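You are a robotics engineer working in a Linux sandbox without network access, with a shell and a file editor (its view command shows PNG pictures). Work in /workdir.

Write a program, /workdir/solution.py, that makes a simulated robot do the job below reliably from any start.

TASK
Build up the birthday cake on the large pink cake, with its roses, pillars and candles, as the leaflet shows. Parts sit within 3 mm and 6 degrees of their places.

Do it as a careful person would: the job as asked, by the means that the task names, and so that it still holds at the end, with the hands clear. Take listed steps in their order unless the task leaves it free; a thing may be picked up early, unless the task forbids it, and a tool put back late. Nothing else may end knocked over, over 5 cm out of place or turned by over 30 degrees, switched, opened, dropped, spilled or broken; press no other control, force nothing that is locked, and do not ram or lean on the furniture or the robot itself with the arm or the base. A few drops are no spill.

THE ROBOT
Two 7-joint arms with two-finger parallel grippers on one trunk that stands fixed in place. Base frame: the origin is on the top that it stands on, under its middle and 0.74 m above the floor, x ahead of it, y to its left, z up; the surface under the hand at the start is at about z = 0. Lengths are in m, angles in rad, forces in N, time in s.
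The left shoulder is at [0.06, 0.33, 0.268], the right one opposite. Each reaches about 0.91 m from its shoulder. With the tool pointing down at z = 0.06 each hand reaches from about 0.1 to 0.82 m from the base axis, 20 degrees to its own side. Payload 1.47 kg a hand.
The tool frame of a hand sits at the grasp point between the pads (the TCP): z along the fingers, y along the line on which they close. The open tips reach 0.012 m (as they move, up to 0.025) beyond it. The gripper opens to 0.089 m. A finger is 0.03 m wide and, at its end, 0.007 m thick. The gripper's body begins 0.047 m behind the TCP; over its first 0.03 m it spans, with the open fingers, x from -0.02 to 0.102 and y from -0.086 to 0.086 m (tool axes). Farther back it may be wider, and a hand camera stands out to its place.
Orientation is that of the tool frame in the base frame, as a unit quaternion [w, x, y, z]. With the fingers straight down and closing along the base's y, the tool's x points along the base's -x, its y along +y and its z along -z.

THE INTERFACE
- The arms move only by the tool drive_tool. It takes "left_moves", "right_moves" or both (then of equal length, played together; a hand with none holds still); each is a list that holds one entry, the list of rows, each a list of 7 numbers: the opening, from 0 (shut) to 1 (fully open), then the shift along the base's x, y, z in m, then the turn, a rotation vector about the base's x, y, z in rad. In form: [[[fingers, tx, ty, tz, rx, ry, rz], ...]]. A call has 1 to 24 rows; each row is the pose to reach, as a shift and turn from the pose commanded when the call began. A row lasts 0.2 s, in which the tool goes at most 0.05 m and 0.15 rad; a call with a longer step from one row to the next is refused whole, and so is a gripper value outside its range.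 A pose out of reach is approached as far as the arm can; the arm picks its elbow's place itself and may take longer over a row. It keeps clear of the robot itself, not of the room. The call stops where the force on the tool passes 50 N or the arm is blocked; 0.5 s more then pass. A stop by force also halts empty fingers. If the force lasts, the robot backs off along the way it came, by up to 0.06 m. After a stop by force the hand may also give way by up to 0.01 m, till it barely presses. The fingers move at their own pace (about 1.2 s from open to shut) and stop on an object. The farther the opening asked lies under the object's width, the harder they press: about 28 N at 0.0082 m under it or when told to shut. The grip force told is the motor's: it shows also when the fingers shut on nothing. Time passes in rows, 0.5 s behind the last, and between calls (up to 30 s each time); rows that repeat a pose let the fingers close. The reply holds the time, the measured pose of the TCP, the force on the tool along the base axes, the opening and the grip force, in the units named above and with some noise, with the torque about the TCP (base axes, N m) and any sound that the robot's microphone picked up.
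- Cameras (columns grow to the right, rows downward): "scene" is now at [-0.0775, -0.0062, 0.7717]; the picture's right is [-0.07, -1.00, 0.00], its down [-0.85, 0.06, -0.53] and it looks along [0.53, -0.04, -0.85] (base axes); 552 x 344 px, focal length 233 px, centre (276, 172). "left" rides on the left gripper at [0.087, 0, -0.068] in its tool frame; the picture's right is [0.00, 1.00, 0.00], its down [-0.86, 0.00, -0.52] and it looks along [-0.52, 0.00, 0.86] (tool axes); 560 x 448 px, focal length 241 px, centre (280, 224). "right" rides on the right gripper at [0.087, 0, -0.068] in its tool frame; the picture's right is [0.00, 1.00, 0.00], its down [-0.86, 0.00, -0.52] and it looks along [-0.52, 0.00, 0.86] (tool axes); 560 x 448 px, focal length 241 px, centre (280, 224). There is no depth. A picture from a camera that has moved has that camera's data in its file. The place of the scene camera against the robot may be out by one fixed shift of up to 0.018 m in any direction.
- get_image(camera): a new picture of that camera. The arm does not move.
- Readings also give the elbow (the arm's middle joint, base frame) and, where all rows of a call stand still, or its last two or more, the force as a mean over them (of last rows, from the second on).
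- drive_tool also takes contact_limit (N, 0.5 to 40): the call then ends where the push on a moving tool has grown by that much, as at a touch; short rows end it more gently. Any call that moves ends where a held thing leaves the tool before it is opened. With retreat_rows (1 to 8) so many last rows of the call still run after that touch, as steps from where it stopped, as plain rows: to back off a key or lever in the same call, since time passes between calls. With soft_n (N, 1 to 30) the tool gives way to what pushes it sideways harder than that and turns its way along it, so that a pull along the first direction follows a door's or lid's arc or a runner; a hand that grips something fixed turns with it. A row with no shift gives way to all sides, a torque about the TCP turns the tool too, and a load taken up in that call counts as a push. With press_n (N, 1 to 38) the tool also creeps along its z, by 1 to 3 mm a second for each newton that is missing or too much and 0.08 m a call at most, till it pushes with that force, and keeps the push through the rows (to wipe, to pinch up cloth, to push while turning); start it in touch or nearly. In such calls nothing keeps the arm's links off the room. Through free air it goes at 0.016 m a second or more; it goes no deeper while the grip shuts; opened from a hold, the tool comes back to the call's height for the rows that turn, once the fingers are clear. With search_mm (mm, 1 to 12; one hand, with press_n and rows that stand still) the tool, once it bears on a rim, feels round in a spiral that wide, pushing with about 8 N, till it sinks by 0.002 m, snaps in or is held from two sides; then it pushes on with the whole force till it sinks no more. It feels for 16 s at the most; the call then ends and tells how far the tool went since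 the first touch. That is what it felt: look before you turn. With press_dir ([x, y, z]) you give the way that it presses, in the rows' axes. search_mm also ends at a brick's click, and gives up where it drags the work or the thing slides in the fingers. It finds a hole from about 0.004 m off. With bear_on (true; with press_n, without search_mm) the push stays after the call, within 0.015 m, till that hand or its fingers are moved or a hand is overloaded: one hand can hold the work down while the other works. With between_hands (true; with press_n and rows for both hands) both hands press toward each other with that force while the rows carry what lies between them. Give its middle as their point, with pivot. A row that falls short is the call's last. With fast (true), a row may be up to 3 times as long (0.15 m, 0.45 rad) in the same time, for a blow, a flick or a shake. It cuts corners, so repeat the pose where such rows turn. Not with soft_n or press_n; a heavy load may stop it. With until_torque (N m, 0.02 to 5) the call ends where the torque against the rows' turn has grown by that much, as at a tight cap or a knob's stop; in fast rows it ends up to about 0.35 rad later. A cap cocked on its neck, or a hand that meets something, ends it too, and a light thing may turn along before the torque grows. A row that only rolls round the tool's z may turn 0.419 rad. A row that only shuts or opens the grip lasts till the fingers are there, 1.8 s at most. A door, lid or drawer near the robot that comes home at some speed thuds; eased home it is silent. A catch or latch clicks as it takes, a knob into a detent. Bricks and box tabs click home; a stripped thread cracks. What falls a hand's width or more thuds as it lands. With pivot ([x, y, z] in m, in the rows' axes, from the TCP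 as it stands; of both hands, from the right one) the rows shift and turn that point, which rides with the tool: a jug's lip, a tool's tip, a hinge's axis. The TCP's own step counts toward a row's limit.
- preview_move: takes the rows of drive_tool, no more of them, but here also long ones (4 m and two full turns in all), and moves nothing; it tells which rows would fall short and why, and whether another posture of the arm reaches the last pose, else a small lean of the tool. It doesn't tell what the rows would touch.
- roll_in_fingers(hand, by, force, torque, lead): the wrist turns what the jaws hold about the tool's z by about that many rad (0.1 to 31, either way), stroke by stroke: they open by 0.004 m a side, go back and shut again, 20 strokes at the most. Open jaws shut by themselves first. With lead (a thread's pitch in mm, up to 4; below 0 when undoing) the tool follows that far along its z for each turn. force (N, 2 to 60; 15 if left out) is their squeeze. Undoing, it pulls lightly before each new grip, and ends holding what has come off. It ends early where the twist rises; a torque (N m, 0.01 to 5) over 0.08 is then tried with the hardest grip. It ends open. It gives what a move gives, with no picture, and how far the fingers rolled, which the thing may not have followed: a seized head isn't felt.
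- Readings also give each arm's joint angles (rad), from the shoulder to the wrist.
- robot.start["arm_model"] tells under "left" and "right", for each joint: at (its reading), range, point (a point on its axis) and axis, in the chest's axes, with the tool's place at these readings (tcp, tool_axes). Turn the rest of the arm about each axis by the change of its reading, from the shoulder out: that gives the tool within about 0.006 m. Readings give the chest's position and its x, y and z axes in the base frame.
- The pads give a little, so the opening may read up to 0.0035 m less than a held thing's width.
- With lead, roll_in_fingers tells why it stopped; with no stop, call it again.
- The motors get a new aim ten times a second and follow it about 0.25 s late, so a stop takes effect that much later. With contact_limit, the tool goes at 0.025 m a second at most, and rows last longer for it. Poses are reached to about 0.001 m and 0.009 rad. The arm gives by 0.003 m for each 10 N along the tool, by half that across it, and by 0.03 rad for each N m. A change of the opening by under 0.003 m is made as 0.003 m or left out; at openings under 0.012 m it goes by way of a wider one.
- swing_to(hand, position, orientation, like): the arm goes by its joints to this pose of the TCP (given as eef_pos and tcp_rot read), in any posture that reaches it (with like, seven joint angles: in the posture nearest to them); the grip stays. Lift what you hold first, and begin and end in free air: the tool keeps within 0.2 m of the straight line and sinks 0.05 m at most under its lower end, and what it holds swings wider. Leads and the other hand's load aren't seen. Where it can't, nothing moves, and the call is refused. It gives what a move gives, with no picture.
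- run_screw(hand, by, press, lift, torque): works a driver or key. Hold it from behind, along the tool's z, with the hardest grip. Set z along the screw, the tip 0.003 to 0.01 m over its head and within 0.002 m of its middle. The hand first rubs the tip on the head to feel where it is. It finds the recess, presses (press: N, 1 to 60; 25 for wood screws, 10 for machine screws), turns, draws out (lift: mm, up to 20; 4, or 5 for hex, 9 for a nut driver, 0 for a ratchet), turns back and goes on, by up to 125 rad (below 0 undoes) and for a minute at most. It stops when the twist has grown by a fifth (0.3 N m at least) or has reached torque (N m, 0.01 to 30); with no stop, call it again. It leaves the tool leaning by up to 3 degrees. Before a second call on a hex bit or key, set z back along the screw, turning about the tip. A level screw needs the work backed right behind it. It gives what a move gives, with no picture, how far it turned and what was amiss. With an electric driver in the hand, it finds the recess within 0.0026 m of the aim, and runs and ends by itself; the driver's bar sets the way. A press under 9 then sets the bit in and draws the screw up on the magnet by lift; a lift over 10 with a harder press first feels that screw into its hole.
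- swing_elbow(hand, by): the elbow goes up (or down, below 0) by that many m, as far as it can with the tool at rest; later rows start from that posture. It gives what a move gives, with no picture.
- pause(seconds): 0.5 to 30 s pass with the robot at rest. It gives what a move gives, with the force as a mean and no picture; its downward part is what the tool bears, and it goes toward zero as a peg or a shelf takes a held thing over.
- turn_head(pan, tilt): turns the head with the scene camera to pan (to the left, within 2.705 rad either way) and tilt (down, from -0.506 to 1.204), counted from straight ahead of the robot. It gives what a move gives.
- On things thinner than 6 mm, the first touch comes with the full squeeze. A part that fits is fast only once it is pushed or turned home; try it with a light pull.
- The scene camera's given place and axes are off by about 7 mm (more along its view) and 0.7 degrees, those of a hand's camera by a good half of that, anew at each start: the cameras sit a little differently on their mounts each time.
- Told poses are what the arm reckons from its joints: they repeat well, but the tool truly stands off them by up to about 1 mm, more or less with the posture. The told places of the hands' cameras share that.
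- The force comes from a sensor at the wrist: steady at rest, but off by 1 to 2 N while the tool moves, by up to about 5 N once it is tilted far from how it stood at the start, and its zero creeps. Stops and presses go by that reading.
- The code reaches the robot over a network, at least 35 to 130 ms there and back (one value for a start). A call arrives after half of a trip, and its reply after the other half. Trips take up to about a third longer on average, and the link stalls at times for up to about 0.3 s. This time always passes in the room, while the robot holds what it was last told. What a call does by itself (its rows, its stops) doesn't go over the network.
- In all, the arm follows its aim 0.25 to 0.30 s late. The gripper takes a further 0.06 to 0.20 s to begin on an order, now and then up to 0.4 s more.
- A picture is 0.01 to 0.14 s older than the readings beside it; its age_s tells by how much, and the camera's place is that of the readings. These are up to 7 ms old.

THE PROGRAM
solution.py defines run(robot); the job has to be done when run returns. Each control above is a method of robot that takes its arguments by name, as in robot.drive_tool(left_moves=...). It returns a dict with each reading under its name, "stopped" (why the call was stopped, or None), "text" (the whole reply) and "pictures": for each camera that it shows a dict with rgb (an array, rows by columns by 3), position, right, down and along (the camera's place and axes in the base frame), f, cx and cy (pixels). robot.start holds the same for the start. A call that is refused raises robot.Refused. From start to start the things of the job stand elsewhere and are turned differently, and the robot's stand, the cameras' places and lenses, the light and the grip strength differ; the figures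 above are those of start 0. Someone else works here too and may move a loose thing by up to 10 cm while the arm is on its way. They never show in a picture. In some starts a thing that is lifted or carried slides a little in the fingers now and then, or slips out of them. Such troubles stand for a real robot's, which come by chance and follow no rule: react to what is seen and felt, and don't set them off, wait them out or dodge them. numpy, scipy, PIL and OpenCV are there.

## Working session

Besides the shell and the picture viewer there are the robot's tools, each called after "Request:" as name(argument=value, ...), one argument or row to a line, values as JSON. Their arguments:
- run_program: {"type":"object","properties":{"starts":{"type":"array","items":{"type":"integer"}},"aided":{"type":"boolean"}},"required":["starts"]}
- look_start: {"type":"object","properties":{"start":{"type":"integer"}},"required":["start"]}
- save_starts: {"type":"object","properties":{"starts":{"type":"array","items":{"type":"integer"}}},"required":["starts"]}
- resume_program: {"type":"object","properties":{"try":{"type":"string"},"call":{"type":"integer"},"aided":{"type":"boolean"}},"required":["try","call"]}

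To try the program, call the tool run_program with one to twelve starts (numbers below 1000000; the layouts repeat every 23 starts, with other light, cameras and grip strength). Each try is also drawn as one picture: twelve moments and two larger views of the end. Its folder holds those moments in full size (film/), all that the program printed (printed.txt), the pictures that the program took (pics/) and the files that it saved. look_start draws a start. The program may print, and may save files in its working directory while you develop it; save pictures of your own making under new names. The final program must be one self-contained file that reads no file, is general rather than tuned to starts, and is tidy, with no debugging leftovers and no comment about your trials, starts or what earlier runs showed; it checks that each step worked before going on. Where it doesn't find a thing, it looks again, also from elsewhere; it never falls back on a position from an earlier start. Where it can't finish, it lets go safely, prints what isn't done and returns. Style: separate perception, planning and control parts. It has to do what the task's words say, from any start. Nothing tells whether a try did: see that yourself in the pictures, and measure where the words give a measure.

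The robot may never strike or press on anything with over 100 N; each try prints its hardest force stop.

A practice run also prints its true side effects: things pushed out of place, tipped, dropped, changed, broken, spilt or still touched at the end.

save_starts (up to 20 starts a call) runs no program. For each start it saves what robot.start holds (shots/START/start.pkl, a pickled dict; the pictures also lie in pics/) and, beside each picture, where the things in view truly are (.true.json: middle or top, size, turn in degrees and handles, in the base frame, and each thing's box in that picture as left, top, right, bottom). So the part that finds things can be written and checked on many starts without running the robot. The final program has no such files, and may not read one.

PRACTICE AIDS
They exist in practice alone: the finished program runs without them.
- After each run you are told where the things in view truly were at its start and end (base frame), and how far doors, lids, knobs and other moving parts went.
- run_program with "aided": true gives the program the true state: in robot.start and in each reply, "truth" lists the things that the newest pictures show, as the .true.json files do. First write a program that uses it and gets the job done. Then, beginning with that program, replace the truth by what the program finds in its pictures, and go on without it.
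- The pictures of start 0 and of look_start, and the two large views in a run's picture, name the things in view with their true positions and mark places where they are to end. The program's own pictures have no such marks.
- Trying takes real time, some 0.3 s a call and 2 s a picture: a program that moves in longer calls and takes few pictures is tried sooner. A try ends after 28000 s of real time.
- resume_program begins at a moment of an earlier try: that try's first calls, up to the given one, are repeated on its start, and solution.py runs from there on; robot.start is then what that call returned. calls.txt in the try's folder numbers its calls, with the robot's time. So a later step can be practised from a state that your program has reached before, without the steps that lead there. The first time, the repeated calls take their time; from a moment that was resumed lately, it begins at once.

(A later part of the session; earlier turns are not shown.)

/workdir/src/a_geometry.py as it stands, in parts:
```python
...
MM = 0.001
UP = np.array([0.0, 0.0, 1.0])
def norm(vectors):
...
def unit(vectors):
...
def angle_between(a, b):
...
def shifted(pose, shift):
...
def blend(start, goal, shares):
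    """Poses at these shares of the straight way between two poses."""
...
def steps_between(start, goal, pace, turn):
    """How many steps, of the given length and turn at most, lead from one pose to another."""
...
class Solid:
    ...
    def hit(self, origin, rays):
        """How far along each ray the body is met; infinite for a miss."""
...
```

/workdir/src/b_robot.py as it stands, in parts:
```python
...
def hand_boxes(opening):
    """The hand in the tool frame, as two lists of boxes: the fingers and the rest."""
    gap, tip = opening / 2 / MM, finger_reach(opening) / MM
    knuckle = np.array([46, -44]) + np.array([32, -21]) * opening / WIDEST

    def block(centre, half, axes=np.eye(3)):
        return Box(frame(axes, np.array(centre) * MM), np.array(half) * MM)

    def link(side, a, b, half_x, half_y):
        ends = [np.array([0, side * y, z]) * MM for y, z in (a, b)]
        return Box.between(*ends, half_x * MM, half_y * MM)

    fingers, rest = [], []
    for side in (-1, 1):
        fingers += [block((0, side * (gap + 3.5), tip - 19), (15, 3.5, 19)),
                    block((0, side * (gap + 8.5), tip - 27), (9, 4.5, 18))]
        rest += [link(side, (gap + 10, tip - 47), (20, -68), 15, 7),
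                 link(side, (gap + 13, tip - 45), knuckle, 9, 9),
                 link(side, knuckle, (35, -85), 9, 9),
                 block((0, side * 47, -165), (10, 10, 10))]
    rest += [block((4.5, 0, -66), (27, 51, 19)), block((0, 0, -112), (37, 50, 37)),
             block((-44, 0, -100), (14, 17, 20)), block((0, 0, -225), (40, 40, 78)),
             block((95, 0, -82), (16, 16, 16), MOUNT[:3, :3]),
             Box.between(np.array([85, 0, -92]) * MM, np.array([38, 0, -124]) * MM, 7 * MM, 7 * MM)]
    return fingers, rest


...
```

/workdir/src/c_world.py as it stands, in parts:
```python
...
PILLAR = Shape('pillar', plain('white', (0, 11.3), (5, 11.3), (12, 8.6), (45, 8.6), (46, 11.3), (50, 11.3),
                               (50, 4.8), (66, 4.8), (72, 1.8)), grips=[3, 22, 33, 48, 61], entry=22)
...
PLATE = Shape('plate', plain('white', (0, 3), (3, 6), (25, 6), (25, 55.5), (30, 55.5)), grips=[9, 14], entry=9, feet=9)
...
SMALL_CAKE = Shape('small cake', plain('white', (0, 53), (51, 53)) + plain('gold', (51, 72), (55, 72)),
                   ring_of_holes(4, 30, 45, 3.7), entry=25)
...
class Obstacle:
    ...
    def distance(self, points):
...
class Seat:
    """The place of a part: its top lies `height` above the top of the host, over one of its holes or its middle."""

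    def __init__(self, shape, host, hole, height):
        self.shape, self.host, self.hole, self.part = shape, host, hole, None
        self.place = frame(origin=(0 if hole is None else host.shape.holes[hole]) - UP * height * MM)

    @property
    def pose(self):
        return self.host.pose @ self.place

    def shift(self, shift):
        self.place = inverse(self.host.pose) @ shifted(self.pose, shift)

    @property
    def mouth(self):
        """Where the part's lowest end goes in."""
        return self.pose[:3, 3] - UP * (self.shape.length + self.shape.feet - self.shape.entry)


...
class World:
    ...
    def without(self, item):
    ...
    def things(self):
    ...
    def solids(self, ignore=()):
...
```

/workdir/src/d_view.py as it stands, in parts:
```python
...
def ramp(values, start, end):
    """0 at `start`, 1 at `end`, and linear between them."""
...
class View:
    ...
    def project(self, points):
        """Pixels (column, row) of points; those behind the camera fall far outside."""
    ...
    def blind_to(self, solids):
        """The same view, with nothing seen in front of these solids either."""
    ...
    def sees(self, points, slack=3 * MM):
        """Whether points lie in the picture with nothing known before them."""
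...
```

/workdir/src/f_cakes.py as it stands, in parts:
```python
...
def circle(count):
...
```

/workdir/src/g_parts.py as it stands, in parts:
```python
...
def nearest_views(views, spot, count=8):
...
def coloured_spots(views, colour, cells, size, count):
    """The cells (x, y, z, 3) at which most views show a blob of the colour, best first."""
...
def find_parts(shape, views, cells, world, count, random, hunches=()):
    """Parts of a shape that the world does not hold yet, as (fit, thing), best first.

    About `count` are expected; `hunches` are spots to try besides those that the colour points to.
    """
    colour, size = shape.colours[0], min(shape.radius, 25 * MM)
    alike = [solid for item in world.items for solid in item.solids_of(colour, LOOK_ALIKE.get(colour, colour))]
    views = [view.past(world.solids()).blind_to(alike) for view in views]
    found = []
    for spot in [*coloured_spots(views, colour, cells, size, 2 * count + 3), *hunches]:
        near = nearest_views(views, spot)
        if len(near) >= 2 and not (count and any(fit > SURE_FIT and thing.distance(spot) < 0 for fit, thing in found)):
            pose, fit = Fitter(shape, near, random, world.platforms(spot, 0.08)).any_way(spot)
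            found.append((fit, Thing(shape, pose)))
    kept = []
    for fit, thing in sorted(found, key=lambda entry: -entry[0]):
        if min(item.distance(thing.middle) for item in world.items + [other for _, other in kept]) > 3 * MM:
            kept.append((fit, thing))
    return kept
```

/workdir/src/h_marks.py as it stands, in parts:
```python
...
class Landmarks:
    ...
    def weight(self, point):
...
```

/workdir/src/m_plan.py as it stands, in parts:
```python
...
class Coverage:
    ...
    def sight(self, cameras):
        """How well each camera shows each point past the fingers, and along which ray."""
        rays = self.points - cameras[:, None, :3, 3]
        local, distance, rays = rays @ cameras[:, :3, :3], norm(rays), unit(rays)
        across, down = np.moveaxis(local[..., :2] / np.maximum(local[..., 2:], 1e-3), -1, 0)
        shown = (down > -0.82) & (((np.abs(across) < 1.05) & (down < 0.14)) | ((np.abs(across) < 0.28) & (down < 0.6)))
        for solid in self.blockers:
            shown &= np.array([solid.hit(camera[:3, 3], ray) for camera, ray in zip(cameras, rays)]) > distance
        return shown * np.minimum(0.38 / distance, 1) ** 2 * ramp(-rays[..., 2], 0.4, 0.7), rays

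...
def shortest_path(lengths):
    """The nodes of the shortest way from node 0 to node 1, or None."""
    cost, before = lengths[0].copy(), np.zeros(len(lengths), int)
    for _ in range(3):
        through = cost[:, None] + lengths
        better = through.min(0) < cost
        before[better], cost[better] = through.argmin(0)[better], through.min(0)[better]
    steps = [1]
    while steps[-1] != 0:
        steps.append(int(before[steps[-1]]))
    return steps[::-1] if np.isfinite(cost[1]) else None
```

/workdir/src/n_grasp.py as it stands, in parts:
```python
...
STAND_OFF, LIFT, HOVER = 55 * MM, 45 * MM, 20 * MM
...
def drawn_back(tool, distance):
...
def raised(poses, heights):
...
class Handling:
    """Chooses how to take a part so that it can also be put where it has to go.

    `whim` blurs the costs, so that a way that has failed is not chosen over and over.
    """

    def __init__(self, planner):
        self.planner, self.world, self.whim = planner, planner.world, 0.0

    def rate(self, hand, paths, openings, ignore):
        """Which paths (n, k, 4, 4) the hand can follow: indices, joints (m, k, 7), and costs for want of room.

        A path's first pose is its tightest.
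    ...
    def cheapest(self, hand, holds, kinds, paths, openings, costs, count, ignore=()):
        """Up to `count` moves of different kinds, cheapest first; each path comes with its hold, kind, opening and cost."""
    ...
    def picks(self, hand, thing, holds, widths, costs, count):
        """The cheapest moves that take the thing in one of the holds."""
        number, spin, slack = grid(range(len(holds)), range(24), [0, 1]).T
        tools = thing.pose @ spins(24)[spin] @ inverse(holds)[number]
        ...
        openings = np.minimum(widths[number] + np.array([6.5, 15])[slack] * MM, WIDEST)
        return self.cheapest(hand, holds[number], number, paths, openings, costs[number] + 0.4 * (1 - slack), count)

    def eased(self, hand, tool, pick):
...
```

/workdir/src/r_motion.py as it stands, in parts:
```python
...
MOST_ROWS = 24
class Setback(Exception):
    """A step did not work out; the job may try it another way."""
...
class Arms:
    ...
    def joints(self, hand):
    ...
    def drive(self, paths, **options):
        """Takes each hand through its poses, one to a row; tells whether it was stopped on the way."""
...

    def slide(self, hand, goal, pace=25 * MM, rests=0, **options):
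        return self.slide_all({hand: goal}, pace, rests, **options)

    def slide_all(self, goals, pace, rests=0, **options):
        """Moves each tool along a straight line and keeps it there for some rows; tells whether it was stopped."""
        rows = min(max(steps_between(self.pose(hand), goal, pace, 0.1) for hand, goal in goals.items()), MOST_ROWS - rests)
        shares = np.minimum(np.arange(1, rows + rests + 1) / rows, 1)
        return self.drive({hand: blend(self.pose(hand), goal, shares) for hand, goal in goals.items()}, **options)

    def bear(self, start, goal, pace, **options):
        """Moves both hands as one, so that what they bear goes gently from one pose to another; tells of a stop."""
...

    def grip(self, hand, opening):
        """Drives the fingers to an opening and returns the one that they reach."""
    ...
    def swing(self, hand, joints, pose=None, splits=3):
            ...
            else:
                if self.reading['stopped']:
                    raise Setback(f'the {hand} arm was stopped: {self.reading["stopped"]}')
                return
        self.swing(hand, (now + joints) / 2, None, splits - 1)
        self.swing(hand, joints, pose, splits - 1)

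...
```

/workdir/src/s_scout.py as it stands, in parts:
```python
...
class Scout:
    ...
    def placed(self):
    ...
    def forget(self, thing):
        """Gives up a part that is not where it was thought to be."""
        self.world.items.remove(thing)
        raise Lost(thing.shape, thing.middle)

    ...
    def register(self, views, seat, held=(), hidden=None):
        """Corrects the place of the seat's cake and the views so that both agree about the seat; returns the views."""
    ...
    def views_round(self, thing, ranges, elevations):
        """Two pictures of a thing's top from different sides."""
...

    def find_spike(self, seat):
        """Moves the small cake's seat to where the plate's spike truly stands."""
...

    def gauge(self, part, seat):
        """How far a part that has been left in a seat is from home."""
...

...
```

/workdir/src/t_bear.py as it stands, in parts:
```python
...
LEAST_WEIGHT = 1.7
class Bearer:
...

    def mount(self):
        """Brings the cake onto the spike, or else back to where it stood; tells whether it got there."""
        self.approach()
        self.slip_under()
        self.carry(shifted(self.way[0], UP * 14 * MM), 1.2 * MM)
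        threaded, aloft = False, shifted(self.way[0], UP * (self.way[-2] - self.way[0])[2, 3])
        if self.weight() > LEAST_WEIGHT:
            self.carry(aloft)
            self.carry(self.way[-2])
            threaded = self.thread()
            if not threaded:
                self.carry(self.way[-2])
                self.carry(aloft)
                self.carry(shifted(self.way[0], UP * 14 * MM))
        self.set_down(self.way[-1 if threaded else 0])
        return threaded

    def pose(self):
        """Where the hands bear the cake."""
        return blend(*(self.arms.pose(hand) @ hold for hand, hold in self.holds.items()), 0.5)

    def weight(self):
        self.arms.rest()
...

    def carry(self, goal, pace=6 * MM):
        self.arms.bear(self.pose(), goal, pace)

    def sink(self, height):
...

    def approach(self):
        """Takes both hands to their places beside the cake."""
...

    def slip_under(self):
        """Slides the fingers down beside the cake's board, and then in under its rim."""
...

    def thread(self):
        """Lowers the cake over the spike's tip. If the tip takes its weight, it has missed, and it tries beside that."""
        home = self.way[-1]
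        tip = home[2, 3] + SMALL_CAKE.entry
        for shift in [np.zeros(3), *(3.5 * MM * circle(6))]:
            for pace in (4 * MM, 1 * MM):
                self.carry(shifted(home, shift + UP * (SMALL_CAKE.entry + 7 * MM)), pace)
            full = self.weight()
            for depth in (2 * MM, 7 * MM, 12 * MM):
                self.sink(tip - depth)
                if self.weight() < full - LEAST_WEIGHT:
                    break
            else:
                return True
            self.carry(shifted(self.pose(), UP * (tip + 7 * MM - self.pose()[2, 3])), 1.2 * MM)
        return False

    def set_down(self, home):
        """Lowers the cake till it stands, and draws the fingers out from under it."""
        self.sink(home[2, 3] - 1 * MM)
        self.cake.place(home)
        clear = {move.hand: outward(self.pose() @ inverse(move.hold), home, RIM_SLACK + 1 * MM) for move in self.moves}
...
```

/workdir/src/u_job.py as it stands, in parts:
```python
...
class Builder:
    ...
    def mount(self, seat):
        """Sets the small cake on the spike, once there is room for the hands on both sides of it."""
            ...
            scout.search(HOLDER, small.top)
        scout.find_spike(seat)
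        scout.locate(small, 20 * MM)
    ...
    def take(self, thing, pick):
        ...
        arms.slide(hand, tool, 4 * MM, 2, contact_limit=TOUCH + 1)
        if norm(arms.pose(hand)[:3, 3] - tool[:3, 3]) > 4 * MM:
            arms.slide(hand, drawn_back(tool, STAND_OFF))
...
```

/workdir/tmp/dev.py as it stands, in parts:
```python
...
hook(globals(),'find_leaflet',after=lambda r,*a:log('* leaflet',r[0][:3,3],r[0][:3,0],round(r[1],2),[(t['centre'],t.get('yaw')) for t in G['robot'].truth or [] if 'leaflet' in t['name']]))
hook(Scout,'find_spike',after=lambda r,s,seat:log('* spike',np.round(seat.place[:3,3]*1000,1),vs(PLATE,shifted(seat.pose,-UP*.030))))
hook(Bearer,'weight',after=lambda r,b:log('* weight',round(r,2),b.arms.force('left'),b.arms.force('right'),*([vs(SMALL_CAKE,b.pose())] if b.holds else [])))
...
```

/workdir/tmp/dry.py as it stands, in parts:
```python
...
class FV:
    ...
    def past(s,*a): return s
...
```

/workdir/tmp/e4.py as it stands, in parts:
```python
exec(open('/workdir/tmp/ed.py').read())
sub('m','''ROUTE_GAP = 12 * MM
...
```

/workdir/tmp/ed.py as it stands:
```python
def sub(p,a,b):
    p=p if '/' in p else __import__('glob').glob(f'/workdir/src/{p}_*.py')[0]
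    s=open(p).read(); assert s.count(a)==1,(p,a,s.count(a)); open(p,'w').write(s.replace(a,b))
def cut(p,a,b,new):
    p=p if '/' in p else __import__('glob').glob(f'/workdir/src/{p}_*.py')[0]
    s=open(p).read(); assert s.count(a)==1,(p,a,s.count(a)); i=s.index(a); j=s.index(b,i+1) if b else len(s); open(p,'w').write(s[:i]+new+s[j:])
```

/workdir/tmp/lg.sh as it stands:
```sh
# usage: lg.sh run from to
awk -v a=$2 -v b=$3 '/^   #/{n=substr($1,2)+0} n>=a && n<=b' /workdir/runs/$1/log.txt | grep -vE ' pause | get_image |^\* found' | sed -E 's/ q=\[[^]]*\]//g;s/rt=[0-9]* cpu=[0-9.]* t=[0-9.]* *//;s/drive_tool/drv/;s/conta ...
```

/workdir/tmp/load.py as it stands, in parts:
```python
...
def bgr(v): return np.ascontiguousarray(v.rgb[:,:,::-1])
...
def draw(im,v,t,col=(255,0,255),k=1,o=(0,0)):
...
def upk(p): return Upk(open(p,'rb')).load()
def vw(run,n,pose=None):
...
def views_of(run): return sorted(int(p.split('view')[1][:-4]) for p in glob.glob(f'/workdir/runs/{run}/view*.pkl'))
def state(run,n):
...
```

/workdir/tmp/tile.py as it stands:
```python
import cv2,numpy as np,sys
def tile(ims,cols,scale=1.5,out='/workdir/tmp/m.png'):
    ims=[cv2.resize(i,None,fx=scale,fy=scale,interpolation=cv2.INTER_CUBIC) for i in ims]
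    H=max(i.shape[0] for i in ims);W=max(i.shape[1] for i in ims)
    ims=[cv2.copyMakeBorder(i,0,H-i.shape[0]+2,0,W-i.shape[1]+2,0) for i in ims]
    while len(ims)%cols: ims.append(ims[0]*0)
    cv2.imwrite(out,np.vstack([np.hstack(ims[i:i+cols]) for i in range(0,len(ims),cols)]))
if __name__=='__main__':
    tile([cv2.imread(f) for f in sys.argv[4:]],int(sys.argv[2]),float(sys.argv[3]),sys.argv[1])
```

```bash
cd /workdir; grep -n -E 'STOPPED' runs/021_start18/log.txt | sed -E 's/ q=\[[^]]*\]//g; s/ +/ /g' | cut -c1-420; n=$(grep -n '^\* X 6 7' runs/021_start18/log.txt | cut -d: -f1); sed -n "$((n+1)),$((n+8))p" runs/021_start18/log.txt | sed -E 's/ q=\[[^]]*\]//g;s/rt=[0-9]* cpu=[0-9.]* //; s/ +/ /g' | cut -c1-330;  n=$(grep -n '^\* X 12 7' runs/021_start18/log.txt | cut -d: -f1); sed -n "$((n-5)),$((n-2))p" runs/021_start18/log.txt | sed -E 's/ q=\[[^]]*\]//g;s/rt=[0-9]* cpu=[0-9.]* //; s/ +/ /g' | cut -c1-330
```

```text
27: #587 drive_tool rt=101 cpu=0.0 t=943.4 left n=14 d=[143. -45.4 0.3] p=[0.4072, 0.1442, 0.2007] F=[-0.9, 1.7, -1.9] w=0.0717 right n=14 d=[140.4 -45.4 0.2] p=[0.4104, 0.0065, 0.1966] F=[-0.6, -1.0, -1.8] w=0.0864 STOPPED stopped in row 5 (right hand): the held thing left the tool; the commanded pose is now the measured one
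36: #592 drive_tool rt=135 cpu=0.0 t=957.9 contact_limit=5 left n=20 d=[ -0. 0. -15.] p=[0.2217, 0.2033, 0.0353] F=[-1.6, 3.7, -0.7] w=0.072 right n=20 d=[ -0. 0. -15.] p=[0.2278, 0.0648, 0.0313] F=[-2.3, -2.4, -0.9] w=0.0864 STOPPED stopped in row 19 (left hand): the force on the tool changed by as much as was asked; the commanded pose now lies on the row's line, as far along as the tool got
75: #622 drive_tool rt=276 cpu=0.0 t=1025.9 left n=13 d=[ 0.2 11.3 1. ] p=[0.2257, 0.2117, 0.0379] F=[-0.5, 1.1, -0.5] w=0.0552 right n=13 d=[ 0.2 -9.7 0.3] p=[0.2287, 0.0646, 0.0305] F=[-0.9, -0.5, -1.5] w=0.0861 STOPPED stopped in row 5 (right hand): the held thing left the tool; the commanded pose is now the measured one
118: #656 drive_tool rt=463 cpu=0.0 t=1112.9 contact_limit=5 left n=22 d=[ 0. 0. -16.4] p=[0.2212, 0.2075, 0.0476] F=[-0.5, 0.3, -0.6] w=0.0552 right n=22 d=[ 0. -0. -16.4] p=[0.2132, 0.0653, 0.0432] F=[0.1, -1.6, 0.3] w=0.0864 STOPPED stopped in row 8 (right hand): the force on the tool changed by as much as was asked; the commanded pose now lies on the row's line, as far along as the tool got
 #650 drive_tool t=1094.0 left n=18 d=[-95.7 30.6 0.1] p=[0.4118, 0.1479, 0.2049] F=[-0.1, 4.1, -1.5] w=0.0552 right n=18 d=[-92.6 30.3 0.1] p=[0.397, 0.0051, 0.1971] F=[-0.3, -3.6, -2.0] w=0.0864
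 #651 drive_tool t=1098.3 left n=18 d=[-95.7 30.6 0.1] p=[0.3163, 0.178, 0.2043] F=[0.9, 2.3, -2.2] w=0.0552 right n=18 d=[-92.6 30.3 0.1] p=[0.3036, 0.0353, 0.1972] F=[-2.4, -1.8, -1.6] w=0.0861
 #652 drive_tool t=1102.5 left n=18 d=[-95.7 30.6 0.1] p=[0.2204, 0.2082, 0.2049] F=[0.5, 3.5, -1.9] w=0.0555 right n=18 d=[-92.6 30.3 0.1] p=[0.2104, 0.0654, 0.1976] F=[-1.3, -3.2, -2.2] w=0.0867
 #653 drive_tool t=1106.0 left n=14 d=[ 0.4 -0.1 -76.5] p=[0.2204, 0.2085, 0.1288] F=[-0.2, 2.2, -1.4] w=0.0552 right n=14 d=[ 0.5 -0.1 -76.2] p=[0.2127, 0.0656, 0.1215] F=[-0.5, -1.8, -2.3] w=0.0867
 #654 drive_tool t=1109.5 left n=14 d=[ 0.4 -0.1 -76.5] p=[0.2209, 0.2078, 0.0519] F=[-0.3, 0.5, -0.2] w=0.0552 right n=14 d=[ 0.5 -0.1 -76.2] p=[0.2132, 0.0661, 0.0476] F=[0.8, -1.9, 3.0] w=0.0867
 #655 pause t=1110.6 seconds=0.5
* weight -2.86 [-0.32 0.47 -0.48] [ 0.65 -1.64 2.7 ] at [0.217 0.132 0.081] err [-15.9 11.5 9.9] tilt 0/13
* X back 1] err [-15.9 11.5 9.9] tilt 0/13
 #585 drive_tool t=937.9 left n=14 d=[ -0. -0.2 153. ] p=[0.2219, 0.2024, 0.202] F=[-0.5, 5.1, -1.7] w=0.0717 right n=14 d=[ 1.000e-01 -2.000e-01 1.529e+02] p=[0.2275, 0.0654, 0.1961] F=[0.4, -5.1, -2.1] w=0.0867
 #586 drive_tool t=941.4 left n=14 d=[143. -45.4 0.3] p=[0.3651, 0.1578, 0.2017] F=[-0.7, 4.1, -1.9] w=0.0717 right n=14 d=[140.4 -45.4 0.2] p=[0.3682, 0.0202, 0.1974] F=[-0.3, -3.8, -2.2] w=0.0873
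 #587 drive_tool t=943.4 left n=14 d=[143. -45.4 0.3] p=[0.4072, 0.1442, 0.2007] F=[-0.9, 1.7, -1.9] w=0.0717 right n=14 d=[140.4 -45.4 0.2] p=[0.4104, 0.0065, 0.1966] F=[-0.6, -1.0, -1.8] w=0.0864 STOPPED stopped in row 5 (right hand): the held thing left the tool; the commanded pose is now the measured one
 #588 pause t=944.6 seconds=0.5
```

```bash
cd /workdir; cat > tmp/e5.py <<'E'
exec(open('/workdir/tmp/ed.py').read())
cut('t','    def mount(self):','    def pose(self):','''    def mount(self):
        """Brings the cake onto the spike, or else back to where it stood; tells whether it got there.

        The cake slowly creeps in the fingers, so it is carried briskly.
        """
        self.approach()
        self.slip_under()
        lifted, aloft = raised(self.way[:1], [14 * MM, (self.way[-2] - self.way[0])[2, 3]])[0]
        self.carry(lifted, 2 * MM)
        home = self.way[0]
        if self.weight() > LEAST_WEIGHT:
            self.carry(aloft)
            self.carry(self.way[-2])
            if self.thread():
                home = self.way[-1]
            else:
                for pose in (self.way[-2], aloft, lifted):
                    self.carry(pose)
        self.set_down(home)
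        return home[2, 3] > lifted[2, 3]

''')
cut('t','    def carry(self, goal','    def approach(self):','''    def carry(self, goal, pace=20 * MM, **options):
        for _ in range(4):
            if not (self.arms.bear(self.pose(), goal, pace, **options) and self.arms.was_false_alarm()):
                return

    def bring_to(self, height, pace, **options):
        self.carry(shifted(self.pose(), UP * (height - self.pose()[2, 3])), pace, **options)

''')
cut('t','    def thread(self):','    def set_down(self','''    def thread(self):
        """Lowers the cake over the spike's tip. If the tip takes its weight, it has missed, and it tries beside that."""
        home = self.way[-1]
        tip = home[2, 3] + SMALL_CAKE.entry
        for shift in [np.zeros(3), *(3.5 * MM * circle(6))]:
            self.carry(shifted(home, shift + UP * (SMALL_CAKE.entry + 7 * MM)), 6 * MM)
            full = self.weight()
            if full < LEAST_WEIGHT:
                break
            self.bring_to(tip - 6 * MM, 1.2 * MM, contact_limit=5)
            if self.weight() > 0.35 * full:
                return True
            self.bring_to(tip + 7 * MM, 1.5 * MM)
        return False

''')
sub('t',"        self.sink(home[2, 3] - 1 * MM)\n","        self.bring_to(home[2, 3] - 1 * MM, 1 * MM, contact_limit=5)\n")
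sub('r','''    def slide(self, hand, goal''','''    def was_false_alarm(self):
        """Whether the last move was stopped only because fingers that pinch nothing lost touch with something."""
        return 'left the tool' in (self.reading['stopped'] or '') and not any(len(load) for load in self.load.values())

    def slide(self, hand, goal''')
cut('r','''        rows = min(max(steps_between(self.pose(hand)''','    def bear(self','''        for _ in range(3):
            rows = min(max(steps_between(self.pose(hand), goal, pace, 0.1) for hand, goal in goals.items()), MOST_ROWS - rests)
            shares = np.minimum(np.arange(1, rows + rests + 1) / rows, 1)
            stopped = self.drive({hand: blend(self.pose(hand), goal, shares) for hand, goal in goals.items()}, **options)
            if not self.was_false_alarm():
                break
        return stopped

''')
sub('r','''                if self.reading['stopped']:
                    raise Setback(f'the {hand} arm was stopped: {self.reading["stopped"]}')
                return
''','''                if not self.reading['stopped']:
                    return
                if not (splits and self.was_false_alarm()):
                    raise Setback(f'the {hand} arm was stopped: {self.reading["stopped"]}')
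                now = self.joints(hand)
''')
cut('s','    def find_spike(self','    def gauge(self','''    def check_spike(self, seat):
        """Makes sure that the large cake still bears the plate's spike under the small cake's seat."""
        plate = next(other.part for other in self.placed() if other.shape is PLATE)
        self.register(self.views_round(plate, [0.22, 0.26, 0.3], [0.7, 0.9]), seat)

''')
sub('u','scout.find_spike(seat)','scout.check_spike(seat)')
cut('c','    def shift(self, shift):','    @property\n    def mouth','')
E
python3 tmp/e5.py; sed -i "s/hook(Scout,'find_spike'/hook(Scout,'check_spike'/" tmp/dev.py; bash tmp/lg.sh 020_start12 300 480 170 | grep -E '^\* (plan|inspect|  ->|check|NOTE|drag)|^!!|^==' | cut -c1-130 | head -60
```

```text
== STATE 304 pillar 4 t=457.6 rt=1203
* inspect pillar at [ 0.465 -0.188 0.022] err [ 0.4 -0.3 0.7] tilt 90/91
* plan pillar l b90 t0 w38 c2.6 > l b90 t90 w32 c3.1
* check at [ 0.465 -0.188 0.022] err [ 0.4 -0.1 0.8] tilt 90/91 317
!! TROUBLE Setback the fingers met something on their way to a pillar
== STATE 320 pillar 4 t=482.0 rt=1243
* inspect pillar at [ 0.665 -0.292 0.022] err [ 0.3 -1.4 0.8] tilt 90/91
* plan pillar r b80 t10 w38 c2.1 > r b80 t80 w32 c2.5
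* check at [ 0.665 -0.291 0.022] err [ 0. -0.3 0.8] tilt 90/91 332
== STATE 355 pillar 3 t=533.9 rt=1329
* inspect pillar at [ 0.559 -0.409 0.012] err [0.5 0.4 0.6] tilt 90/91
!! TROUBLE Lost a pillar is missing
== STATE 371 pillar 3 t=555.4 rt=1363
* inspect pillar at [ 0.465 -0.188 0.022] err [ 0.4 -0.1 0.8] tilt 90/91
* plan pillar r b90 t0 w38 c2.2 > r b90 t90 w32 c2.7
* check at [ 0.466 -0.189 0.022] err [ 0.8 -0.5 0.8] tilt 90/91 384
!! TROUBLE Setback the fingers met something on their way to a pillar
== STATE 387 pillar 3 t=583.2 rt=1408
* inspect pillar at [ 0.466 -0.189 0.022] err [ 0.8 -0.5 0.8] tilt 90/91
* plan pillar r b90 t0 w38 c2.3 > r b90 t90 w32 c2.7
* check at [ 0.465 -0.188 0.022] err [ 0.4 -0.3 0.6] tilt 90/91 399
!! TROUBLE Setback the fingers met something on their way to a pillar
== STATE 402 pillar 3 t=605.0 rt=1441
* inspect pillar at [ 0.465 -0.188 0.022] err [ 0.4 -0.3 0.6] tilt 90/91
* plan pillar l b90 t0 w38 c2.5 > l b90 t90 w32 c2.6
* check at [ 0.465 -0.188 0.022] err [0.3 0. 0.8] tilt 90/91 415
== STATE 438 pillar 2 t=659.2 rt=1539
* inspect pillar at [ 0.628 -0.27 0.022] err [ 0.5 -0.1 0.7] tilt 90/91
* plan pillar r b80 t10 w38 c3.0 > r b80 t80 w32 c3.4
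* check at [ 0.628 -0.27 0.022] err [0.8 0.2 0.8] tilt 90/91 448
== STATE 472 pillar 1 t=707.6 rt=1629
* inspect pillar at [ 0.634 -0.292 0.027] err [ 75. 117.1 16.1] tilt 66/91
!! TROUBLE Lost a pillar is missing
```

```bash
cd /workdir; bash tmp/lg.sh 020_start12 316 320 210 | grep drv;  bash tmp/lg.sh 020_start12 384 386 210 | grep drv; bash tmp/lg.sh 020_start12 415 418 210 | grep drv; grep -E '^   #(319|386) ' runs/020_start12/log.txt | sed 's/.*STOPPED//' | cut -c1-200; awk '/^   #/{n=substr($1,2)+0} n>=355 && n<=371' runs/020_start12/log.txt | grep -E '^\*|get_image' | cut -c1-100 | head -20; cat tmp/t36.py
```

```text
 #318 drv left n=3 d=[ -0.3 -0.3 -33.1] p=[0.4538, -0.1573, 0.0641] F=[0.1, -0.3, 0.0] w=0.0372
 #319 drv cl=4.0 left n=8 d=[ 0.6 0.3 -21.9] p=[0.4543, -0.1571, 0.0463] F=[0.2, 0.3, 0.5] w=0.0372 STOPPED r7 as much as was asked; the commanded pose now lies on the row's line, as far along as the tool got
 #320 drv left n=3 d=[ 0.1 0.1 50.9] p=[0.4548, -0.1572, 0.0983] F=[0.3, -0.3, 0.1] w=0.0372
 #385 drv right n=3 d=[ -0.1 0. -33. ] p=[0.4546, -0.1581, 0.0642] F=[0.5, 0.4, -0.4] w=0.0372
 #386 drv cl=4.0 right n=8 d=[ 0.1 0.6 -22. ] p=[0.4557, -0.1562, 0.0469] F=[0.2, 0.4, 0.1] w=0.0372 STOPPED r7 as much as was asked; the commanded pose now lies on the row's line, as far along as the tool got
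 #416 drv left n=3 d=[ -0.3 -0.8 -33.1] p=[0.4542, -0.1568, 0.0643] F=[-0.1, -0.2, 0.2] w=0.0372
 #417 drv cl=4.0 left n=8 d=[ 0.3 -0. -22.1] p=[0.454, -0.157, 0.0459] F=[-0.2, -0.6, 0.8] w=0.0372 STOPPED r7 as much as was asked; the commanded pose now lies on the row's line, as far along as the tool got
 #418 drv left n=1 d=[0. 0. 0.] p=[0.4558, -0.1571, 0.047] F=[0.88, 0.28, 1.89] w=0.0211
 stopped in row 7 (left hand): the force on the tool changed by as much as was asked; the commanded pose now lies on the row's line, as far along as the tool got
 stopped in row 7 (right hand): the force on the tool changed by as much as was asked; the commanded pose now lies on the row's line, as far along as the tool got
   #355 get_image rt=1329 cpu=0.0 t=None camera=left {'taken': ''}
* offset left 355 [-0. -0.  0.] 0.53 1.27 d=0.15 el=40
* height 0.5 0.48
* SEATED pillar at [ 0.492 -0.031  0.101] err [ 0.8  0.6 -0. ] tilt 0/0
* inspect pillar at [ 0.559 -0.409  0.012] err [0.5 0.4 0.6] tilt 90/91
   #358 get_image rt=1335 cpu=0.0 t=None camera=right {'taken': ''}
   #362 get_image rt=1341 cpu=0.0 t=None camera=right {'taken': ''}
* found pillar []
   #365 get_image rt=1348 cpu=0.0 t=None camera=right {'taken': ''}
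   #368 get_image rt=1353 cpu=0.0 t=None camera=right {'taken': ''}
   #371 get_image rt=1361 cpu=0.0 t=None camera=right {'taken': ''}
* found pillar [ 0.57  0.5  -0.12 -0.17]
* inspect pillar at [ 0.465 -0.188  0.022] err [ 0.4 -0.1  0.8] tilt 90/91
exec(open('/workdir/tmp/load.py').read())
run=sys.argv[1]; ims=[]
for n in map(int,sys.argv[2:]):
    v=vw(run,n); ims.append(bgr(v))
cv2.imwrite('/workdir/tmp/m.png',np.hstack(ims))
```

```bash
cd /workdir; cat > tmp/t53.py <<'E'
exec(open('/workdir/tmp/load.py').read())
run='020_start12'; d,w,P,H=state(run,355)
t=[t for t in w.things() if t.shape is PILLAR and t.middle[1]<-0.38][0]
print(t.middle,t.axis,[(i.name,np.round([s.distance(t.middle) for s in i.solids],3)) for i in w.items if i.distance(t.middle)<0.08 and i is not t])
V=[vw(run,n) for n in (358,362)]
print([v.past(w.without(t).solids()).sees(t.middle,15*MM) for v in V],[v.eye for v in V])
t2=[t for t in w.things() if t.shape is PILLAR and abs(t.middle[1]+0.188)<0.01][0]; print(t2.top,t2.axis)
v=vw(run,317); im=bgr(v).copy(); draw(im,v,t2)
cv2.imwrite('/workdir/tmp/m.png',np.hstack([bgr(V[0]),bgr(V[1]),im]))
E
OMP_NUM_THREADS=1 python3 tmp/t53.py; grep leaflet runs/020_start12/log.txt | head -3
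```

```text
[ 0.5661 -0.4146  0.0116] [-0.7398  0.6729  0.    ] [('board', array([0.039, 0.285, 0.225, 0.065, 0.553, 0.62 , 0.618])), ('leaflet', array([0.014, 0.138, 0.021]))]
[np.True_, np.True_] [array([ 0.6391, -0.487 ,  0.1321]), array([ 0.5937, -0.3173,  0.1318])]
[ 0.4534 -0.1542  0.0218] [ 0.3327 -0.943   0.    ]
* leaflet [ 0.4695 -0.4348  0.1325] [0.5829 0.676  0.4509] 0.44 []
* leaflet [ 0.4692 -0.434   0.1325] [0.5861 0.6732 0.4509] 0.47 []
```

View /workdir/tmp/m.png

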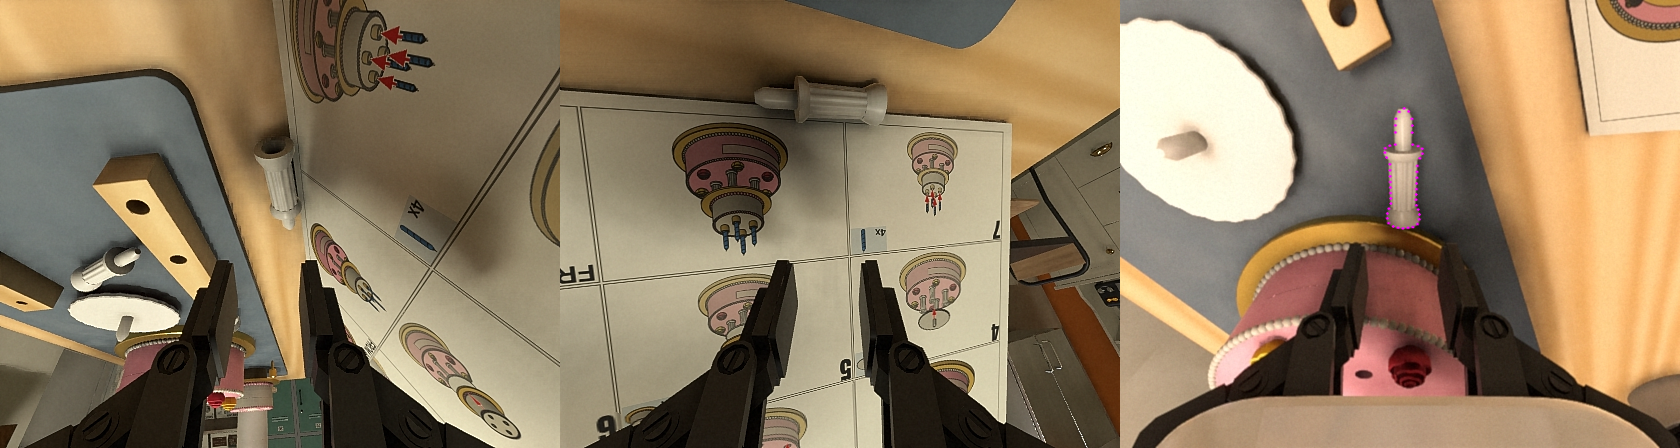

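```bash
cd /workdir; cat > tmp/t54.py <<'E'
exec(open('/workdir/tmp/load.py').read())
run='020_start12'; d,w,P,H=state(run,438); c=d['scout']['cake']
best=[]
for n in views_of(run):
    if n>470: break
    v=upk(f'/workdir/runs/{run}/view{n}.pkl')
    if v.hand: 
        r=v.eye-c.top; best.append((unit(r)[2],n,norm(r)))
best=[b for b in sorted(best) if b[2]<0.25][:2]; print(best, [t for t in vw(run,317).truth if 'large' in t['name']])
ims=[]
for _,n,_ in best:
    v=vw(run,n); im=cv2.resize(bgr(v),None,fx=2,fy=2,interpolation=cv2.INTER_CUBIC)
    for rr,z,col in((.097,0,(0,255,0)),(.095,.007,(255,0,0))):
        for p in v.project(c.top+rr*circle(60)+UP*z): cv2.circle(im,tuple(np.round((p+.5)*2-.5).astype(int)),1,col,-1)
    ims.append(im[100:600,100:1000])
cv2.imwrite('/workdir/tmp/m.png',np.hstack(ims))
E
OMP_NUM_THREADS=1 python3 tmp/t54.py; sed -n '/^class View/,/^def /p' src/d_view.py
```

```text
[(np.float64(0.03640021713796537), 426, np.float64(0.1265994680377657)), (np.float64(0.14372449566159692), 459, np.float64(0.13102578225925368))] [{'name': 'large pink cake', 'centre': [0.451, -0.032, 0.049], 'size': [0.23, 0.23, 0.077], 'yaw': 135.0, 'tilt': 0, 'foot_top_z': [0.01, 0.087]}]
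class View:
    """One picture with the pose of its camera: x to the right, y down and z along the view."""

    def __init__(self, picture, hand=None):
        self.hand, self.rgb, self.robot = hand, np.asarray(picture['rgb']), []
        self.tints, self.focal = tints_of(self.rgb), float(picture['f'])
        self.middle = np.array([picture['cx'], picture['cy']]) - 0.5
        self.size = np.array(self.rgb.shape[1::-1])
        axes = np.array([picture[key] for key in ('right', 'down', 'along')], float).T
        self.pose = frame(rotation(rotation_vector(axes)), picture['position'])

    @property
    def eye(self):
        return self.pose[:3, 3]

    def project(self, points):
        """Pixels (column, row) of points; those behind the camera fall far outside."""
        local = (points - self.eye) @ self.pose[:3, :3]
        ahead = local[..., 2:]
        return np.where(ahead > 0.01, self.middle + self.focal * local[..., :2] / np.maximum(ahead, 0.01), -1e4)

    def rays(self, pixels):
        flat = (pixels - self.middle) / self.focal
        return unit(np.concatenate([flat, np.ones_like(flat[..., :1])], -1) @ self.pose[:3, :3].T)

    def on_level(self, pixels, height):
        rays = self.rays(pixels)
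        return self.eye + rays * ((height - self.eye[2]) / np.minimum(rays[..., 2], -1e-3))[..., None]

    def shows(self, pixels, margin=0):
        return ((pixels >= margin) & (pixels <= self.size - 1 - margin)).all(-1)

    def depth_of(self, solids):
        """How far each pixel sees before it meets one of the solids, erring on the near side."""
        columns, rows = (np.arange(0.5, size, 2) for size in self.size)
        rays = self.rays(np.stack(np.meshgrid(columns, rows), -1))
        depth = np.full(rays.shape[:2], 9.0, np.float32)
        for solid in solids:
            local = (solid.centre - self.eye) @ self.pose[:3, :3]
            if local[2] + solid.reach < 0.02:
                continue
            ahead = np.maximum(local[2] + np.array([-1, 1]) * solid.reach, 0.01)[:, None, None]
            corners = self.middle + self.focal * (local[:2] + np.array([[-1], [1]]) * solid.reach) / ahead
            low, high = (np.clip(end / 2, 0, 1e4).astype(int) for end in (corners.min((0, 1)), corners.max((0, 1)) + 3))
            window = np.s_[low[1]:high[1], low[0]:high[0]]
            depth[window] = np.minimum(depth[window], solid.hit(self.eye, rays[window]))
        return cv2.resize(cv2.erode(depth, np.ones((3, 3))), tuple(self.size), interpolation=cv2.INTER_NEAREST)

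    def past(self, solids=(), slack=0.0):
        """The same view, knowing that the robot and these solids hide what lies over `slack` behind them."""
        other = copy.copy(self)
        other.screen = self.depth_of([*self.robot, *solids]) + slack
        return other

    def moved(self, shift):
        other = copy.copy(self)
        other.pose = shifted(self.pose, shift)
        return other

    def blind_to(self, solids):
        """The same view, with nothing seen in front of these solids either."""
        other = copy.copy(self)
        other.screen = np.where(self.depth_of(solids) < np.minimum(self.screen + 0.03, 5), 0, self.screen) if solids else self.screen
        return other

    def sees(self, points, slack=3 * MM):
        """Whether points lie in the picture with nothing known before them."""
        pixels = self.project(points)
        column, row = np.moveaxis(np.clip(np.round(pixels), 0, self.size - 1).astype(int), -1, 0)
        return self.shows(pixels, 2) & (self.screen[row, column] > norm(points - self.eye) - slack)


def likeness(colour, tints):
```

View /workdir/tmp/m.png

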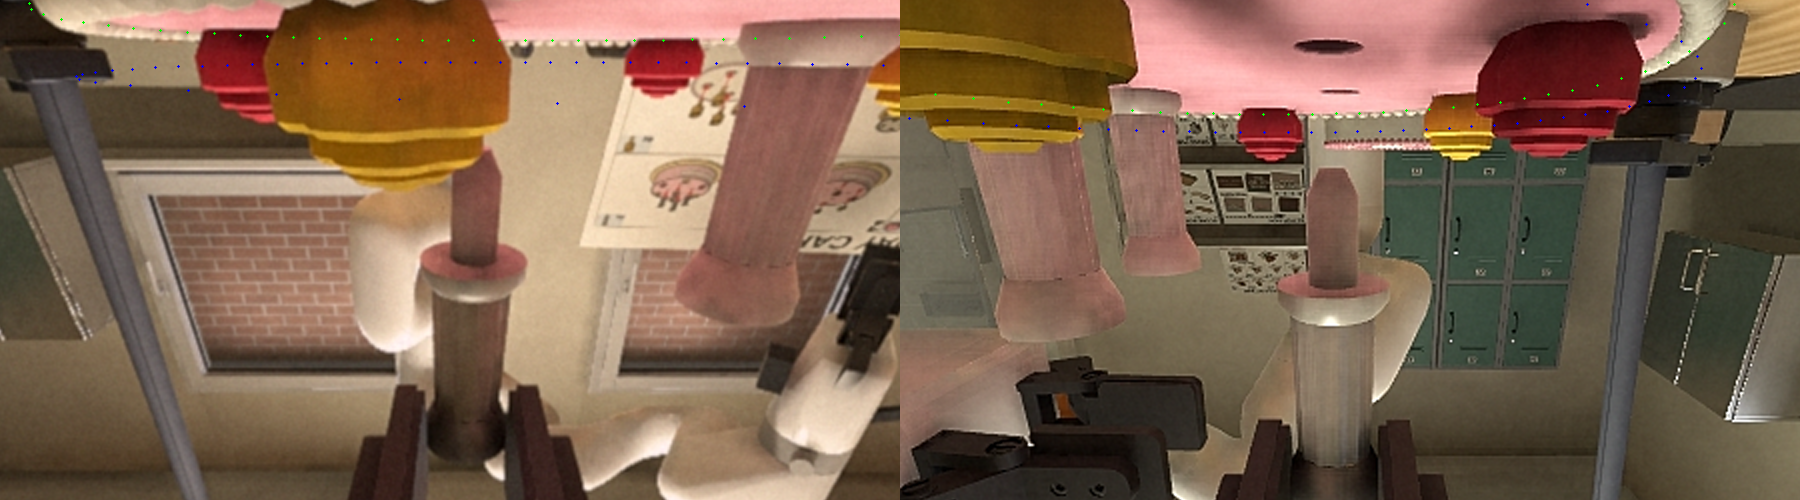

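```bash
cd /workdir; cat > tmp/e6.py <<'E'
exec(open('/workdir/tmp/ed.py').read())
sub('b','''    rest += [block((4.5, 0, -66), (27, 51, 19)),''','''    rest += [block((-15, 0, -53), (6, 50, 6)), block((25, 0, -53), (6, 50, 6)),
             block((4.5, 0, -66), (27, 51, 19)),''')
cut('g','''    views = [view.past(world.solids()).blind_to(alike)''','''        if len(near) >= 2 and not''','''    plain_views = [view.past(world.solids()) for view in views]
    views = [view.blind_to(alike) for view in plain_views]
    spots, found = coloured_spots(views, colour, cells, size, 2 * count + 3), []
    for spot, usable in [(spot, views) for spot in spots] + [(spot, plain_views) for spot in hunches]:
        near = nearest_views(usable, spot)
''')
sub('m','''            shown &= np.array([solid.hit(camera[:3, 3], ray) for camera, ray in zip(cameras, rays)]) > distance
''','''            for row, camera, ray, reach in zip(shown, cameras, rays, distance):
                row &= solid.hit(camera[:3, 3], ray) > reach
''')
sub('n','''    `whim` blurs the costs, so that a way that has failed is not chosen over and over.
''','''    So that a way that has failed is not chosen over and over, `whim` blurs the costs, and picks
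    near the tool poses in `shunned` cost extra.
''')
sub('n','''        self.planner, self.world, self.whim = planner, planner.world, 0.0
''','''        self.planner, self.world = planner, planner.world
        self.whim, self.shunned = 0.0, []
''')
sub('n','''        return self.cheapest(hand, holds[number], number, paths, openings, costs[number] + 0.4 * (1 - slack), count)
''','''        costs = costs[number] + 0.4 * (1 - slack)
        for tool in self.shunned:
            costs += 3 * ramp(norm((tools - tool)[:, :3, 3]) + 0.03 * angle_between(tools[:, :3, 2], tool[:3, 2]), 18 * MM, 6 * MM)
        return self.cheapest(hand, holds[number], number, paths, openings, costs, count)
''')
cut('u','''        if norm(arms.pose(hand)[:3, 3] - tool[:3, 3]) > 4 * MM:''','''        self.world.items.remove(thing)
        self.note_hold''','''        barred = norm(arms.pose(hand)[:3, 3] - tool[:3, 3]) > 4 * MM
        if barred or arms.grip(hand, 0.0) < 2.5 * MM:
            self.handling.shunned.append(tool)
            arms.grip(hand, pick.opening)
            arms.slide(hand, drawn_back(tool, STAND_OFF))
            raise Setback(f'the fingers {"did not get to" if barred else "missed"} a {thing.name}')
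''')
E
python3 tmp/e6.py; sed -n '/^def ramp/,/^$/p' src/*.py; for s in 2 9 16 18; do echo "--- $s"; awk '/NOTE drag/{c=9} c>0&&/^(\*|!!)/&&!/found|offset|height/{print; c--} /press_n/{print}' runs/020_start$s/log.txt | sed -E 's/ q=\[[^]]*\]//g;s/rt=[0-9]* cpu=[0-9.]* t=[0-9.]* *//;s/press_n=5 press_dir=\[0, 0, -1\] contact_limit=14.0//;s/stopped in row ([0-9]+).*changed by.*/r\1/;s/ +/ /g' | cut -c1-140 | head -24; done
```

```text
def ramp(values, start, end):
    """0 at `start`, 1 at `end`, and linear between them."""
    return np.clip((values - start) / (end - start), 0, 1)

--- 2
* NOTE drag
* dragplan (np.float64(3.6707638745705036), np.float64(0.011), array([0. , 0.108, 0. ]))
 #297 drive_tool right n=24 d=[ 0. 108. 0.] p=[0.5894, -0.0588, 0.0353] F=[-2.6, -2.9, 5.2] w=0.0111
* inspect red rose at [ 0.587 -0.063 0.025] err [ 3.6 85.5 4.5] tilt 36/90
!! TROUBLE Lost a red rose is missing
* inspect red rose at [ 0.583 -0.148 0.021] err [0.2 0.6 0.5] tilt 90/90
* -> at [ 0.584 -0.148 0.021] err [0.6 1.2 0.4] tilt 90/90 [316, 320]
* plan red rose None > None
* NOTE drag
* dragplan (np.float64(6.402865091044319), np.float64(0.0), array([0. , 0.024, 0. ]))
 #326 drive_tool right n=7 d=[ 0. 24. 0.] p=[0.5851, -0.1217, 0.0584] F=[0.1, -0.4, 3.9] w=0.0
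* inspect red rose at [ 0.584 -0.123 0.021] err [ 2.6 15.9 -4.6] tilt 90/115
* -> at [ 0.581 -0.139 0.026] err [-0.2 0.4 -0.4] tilt 115/115 [330, 333]
* plan red rose None > None
* NOTE drag
* dragplan (np.float64(6.015817802800858), np.float64(0.0), array([0. , 0.072, 0. ]))
 #338 drive_tool right n=19 d=[ 0. 72. 0.] p=[0.5818, -0.0894, 0.0522] F=[-0.4, 1.0, 1.0] w=0.0 STOPPED r14
* inspect red rose at [ 0.582 -0.09 0.026] err [ 0.5 37.8 -2.4] tilt 115/135
* -> at [ 0.581 -0.128 0.027] err [-0.2 0.4 -0.9] tilt 139/135 [342, 345]
* plan red rose None > None
* NOTE drag
* dragplan (np.float64(3.3937565261136213), np.float64(0.0), array([0.0342, 0.1275, 0. ]))
 #351 drive_tool left n=24 d=[ 34.2 127.5 0. ] p=[0.6251, 0.0027, 0.0376] F=[-1.5, -3.5, 3.6] w=0.0
* inspect red rose at [ 0.614 -0.004 0.027] err [ 25.9 112.1 -2.9] tilt 139/160
--- 9
* NOTE drag
* dragplan (np.float64(4.594525381320676), np.float64(0.0), array([-0.1018, 0.1018, 0. ]))
 #391 drive_tool right n=24 d=[-101.8 101.8 0. ] p=[0.6621, -0.1143, 0.0349] F=[1.4, -3.2, 4.6] w=0.0
* inspect pillar at [ 0.651 -0.106 0.024] err [-90.3 89. 2.5] tilt 90/91
!! TROUBLE Lost a pillar is missing
* inspect pillar at [ 0.742 -0.195 0.022] err [1. 0.5 0.9] tilt 90/91
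* -> at [ 0.741 -0.195 0.024] err [-0.4 -0. 2.7] tilt 93/91 [410, 413]
* plan pillar None > None
* NOTE drag
* dragplan (np.float64(3.133891056488836), np.float64(0.0), array([-0.1018, 0.1018, 0. ]))
 #419 drive_tool right n=24 d=[-101.8 101.8 0. ] p=[0.6491, -0.1023, 0.0423] F=[0.1, 0.0, 0.2] w=0.0
* inspect pillar at [ 0.639 -0.094 0.024] err [-57.5 59.5 2.7] tilt 93/91
* -> at [ 0.697 -0.153 0.022] err [0.8 0.1 0.6] tilt 90/91 [423, 426, 430]
* plan pillar r b-90 t0 w25 c1.3 > None
* check at [ 0.696 -0.152 0.022] err [-0.2 0.9 0.8] tilt 90/91 435
* serves True r b-90 t1 w32 c-0.1
* inspect pillar at [ 0.578 -0.455 0.012] err [0.5 1.2 0.8] tilt 90/91
* -> at [ 0.578 -0.455 0.012] err [0.6 1.4 0.8] tilt 90/91 [451, 454]
--- 16
* NOTE drag
* dragplan (np.float64(4.139424105507941), np.float64(0.011), array([-0.0594, 0.0594, 0. ]))
 #238 drive_tool right n=23 d=[-59.4 59.4 0. ] p=[0.6695, -0.1286, 0.0433] F=[-0.2, -0.7, -0.1] w=0.0115
* inspect yellow rose at [ 0.67 -0.134 0.025] err [-48.7 35.6 3.8] tilt 40/90
* -> at [ 0.719 -0.169 0.021] err [-0.3 0.6 0.5] tilt 90/90 [242, 245]
* plan yellow rose None > None
* NOTE drag
* dragplan (np.float64(4.509645523762153), np.float64(0.0), array([-0.0933, 0.0933, 0. ]))
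 #250 drive_tool right n=24 d=[-93.3 93.3 0. ] p=[0.6262, -0.0765, 0.0384] F=[2.5, -3.8, 4.8] w=0.0
* inspect yellow rose at [ 0.627 -0.077 0.021] err [111.2 7.9 -64.5] tilt 90/0
!! TROUBLE Lost a yellow rose is missing
* inspect yellow rose at [ 0.719 -0.17 0.021] err [ 0.2 -0.2 0.5] tilt 90/90
* -> at [ 0.72 -0.169 0.021] err [1. 0.6 0.2] tilt 90/90 [269, 272]
* plan yellow rose None > None
* NOTE drag
* dragplan (np.float64(4.305871310621426), np.float64(0.011), array([-0.0933, 0.0933, 0. ]))
 #277 drive_tool right n=24 d=[-93.3 93.3 0. ] p=[0.6278, -0.0773, 0.0391] F=[3.0, -2.3, 4.5] w=0.0109
* inspect yellow rose at [ 0.63 -0.077 0.021] err [-57.4 51.7 0.2] tilt 90/90
!! TROUBLE Lost a yellow rose is missing
* inspect yellow rose at [ 0.688 -0.128 0.021] err [0.9 0.5 0.4] tilt 90/90
* -> at [ 0.688 -0.128 0.021] err [0.7 0.6 0.4] tilt 90/90 [296, 299]
* plan yellow rose r b-90 t0 w21 c0.8 > None
* check at [ 0.688 -0.128 0.021] err [0.6 0.6 0.4] tilt 90/90 303
* serves True r b-90 t1 w31 c-0.5
--- 18
* NOTE drag
* dragplan (np.float64(4.942367563407097), np.float64(0.009), array([ 0.0933, -0.0933, 0. ]))
 #444 drive_tool right n=24 d=[ 93.3 -93.3 0. ] p=[0.6482, -0.4185, 0.0375] F=[-0.5, -0.3, 0.1] w=0.0087 STOPPED r24
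* inspect pillar at [ 0.666 -0.43 0.023] err [ 86. -40.1 12.1] tilt 90/91
!! TROUBLE Lost a pillar is missing
* inspect pillar at [ 0.58 -0.389 0.012] err [0.1 0.8 0.7] tilt 90/91
* -> at [ 0.58 -0.389 0.012] err [-0. 0.7 0.8] tilt 90/91 [463, 467]
* plan pillar r b110 t25 w24 c3.9 > None
* check at [ 0.58 -0.389 0.012] err [-0.4 0.9 0.8] tilt 90/91 471
* serves True r b110 t20 w32 c0.3
```

```bash
cd /workdir; python3 - <<'E'
exec(open('/workdir/tmp/load.py').read())
ims=[]
for run,ns,p in (('020_start2',(316,320),(0.584,-0.148,0.021)),('020_start9',(410,413),(0.742,-0.195,0.022)),('020_start16',(269,272),(0.719,-0.169,0.021))):
    col=[]
    for n in ns:
        v=vw(run,n); c=np.round(v.project(np.array(p))).astype(int); M=np.array([[1.3,0,200-1.3*c[0]],[0,1.3,140-1.3*c[1]]],float); col.append(cv2.warpAffine(bgr(v),M,(400,280)))
    ims.append(np.vstack(col))
cv2.imwrite('/workdir/tmp/m.png',np.hstack(ims))
E
for s in 2 9 16 18; do grep -B12 -m1 'NOTE drag' runs/020_start$s/log.txt | grep -E '^\*   ->' | tail -1; awk '/== STATE/{l=$0} /NOTE drag/{print l; exit}' runs/020_start$s/log.txt; done
```

```text
== STATE 292 red rose 1 t=499.7 rt=1214
*   -> at [ 0.75  -0.207  0.024] err [0.4 0.3 2.5] tilt 90/90 [380, 385]
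== STATE 376 pillar 1 t=552.7 rt=1306
== STATE 233 yellow rose 1 t=374.1 rt=1010
== STATE 439 pillar 1 t=697.5 rt=1511
```

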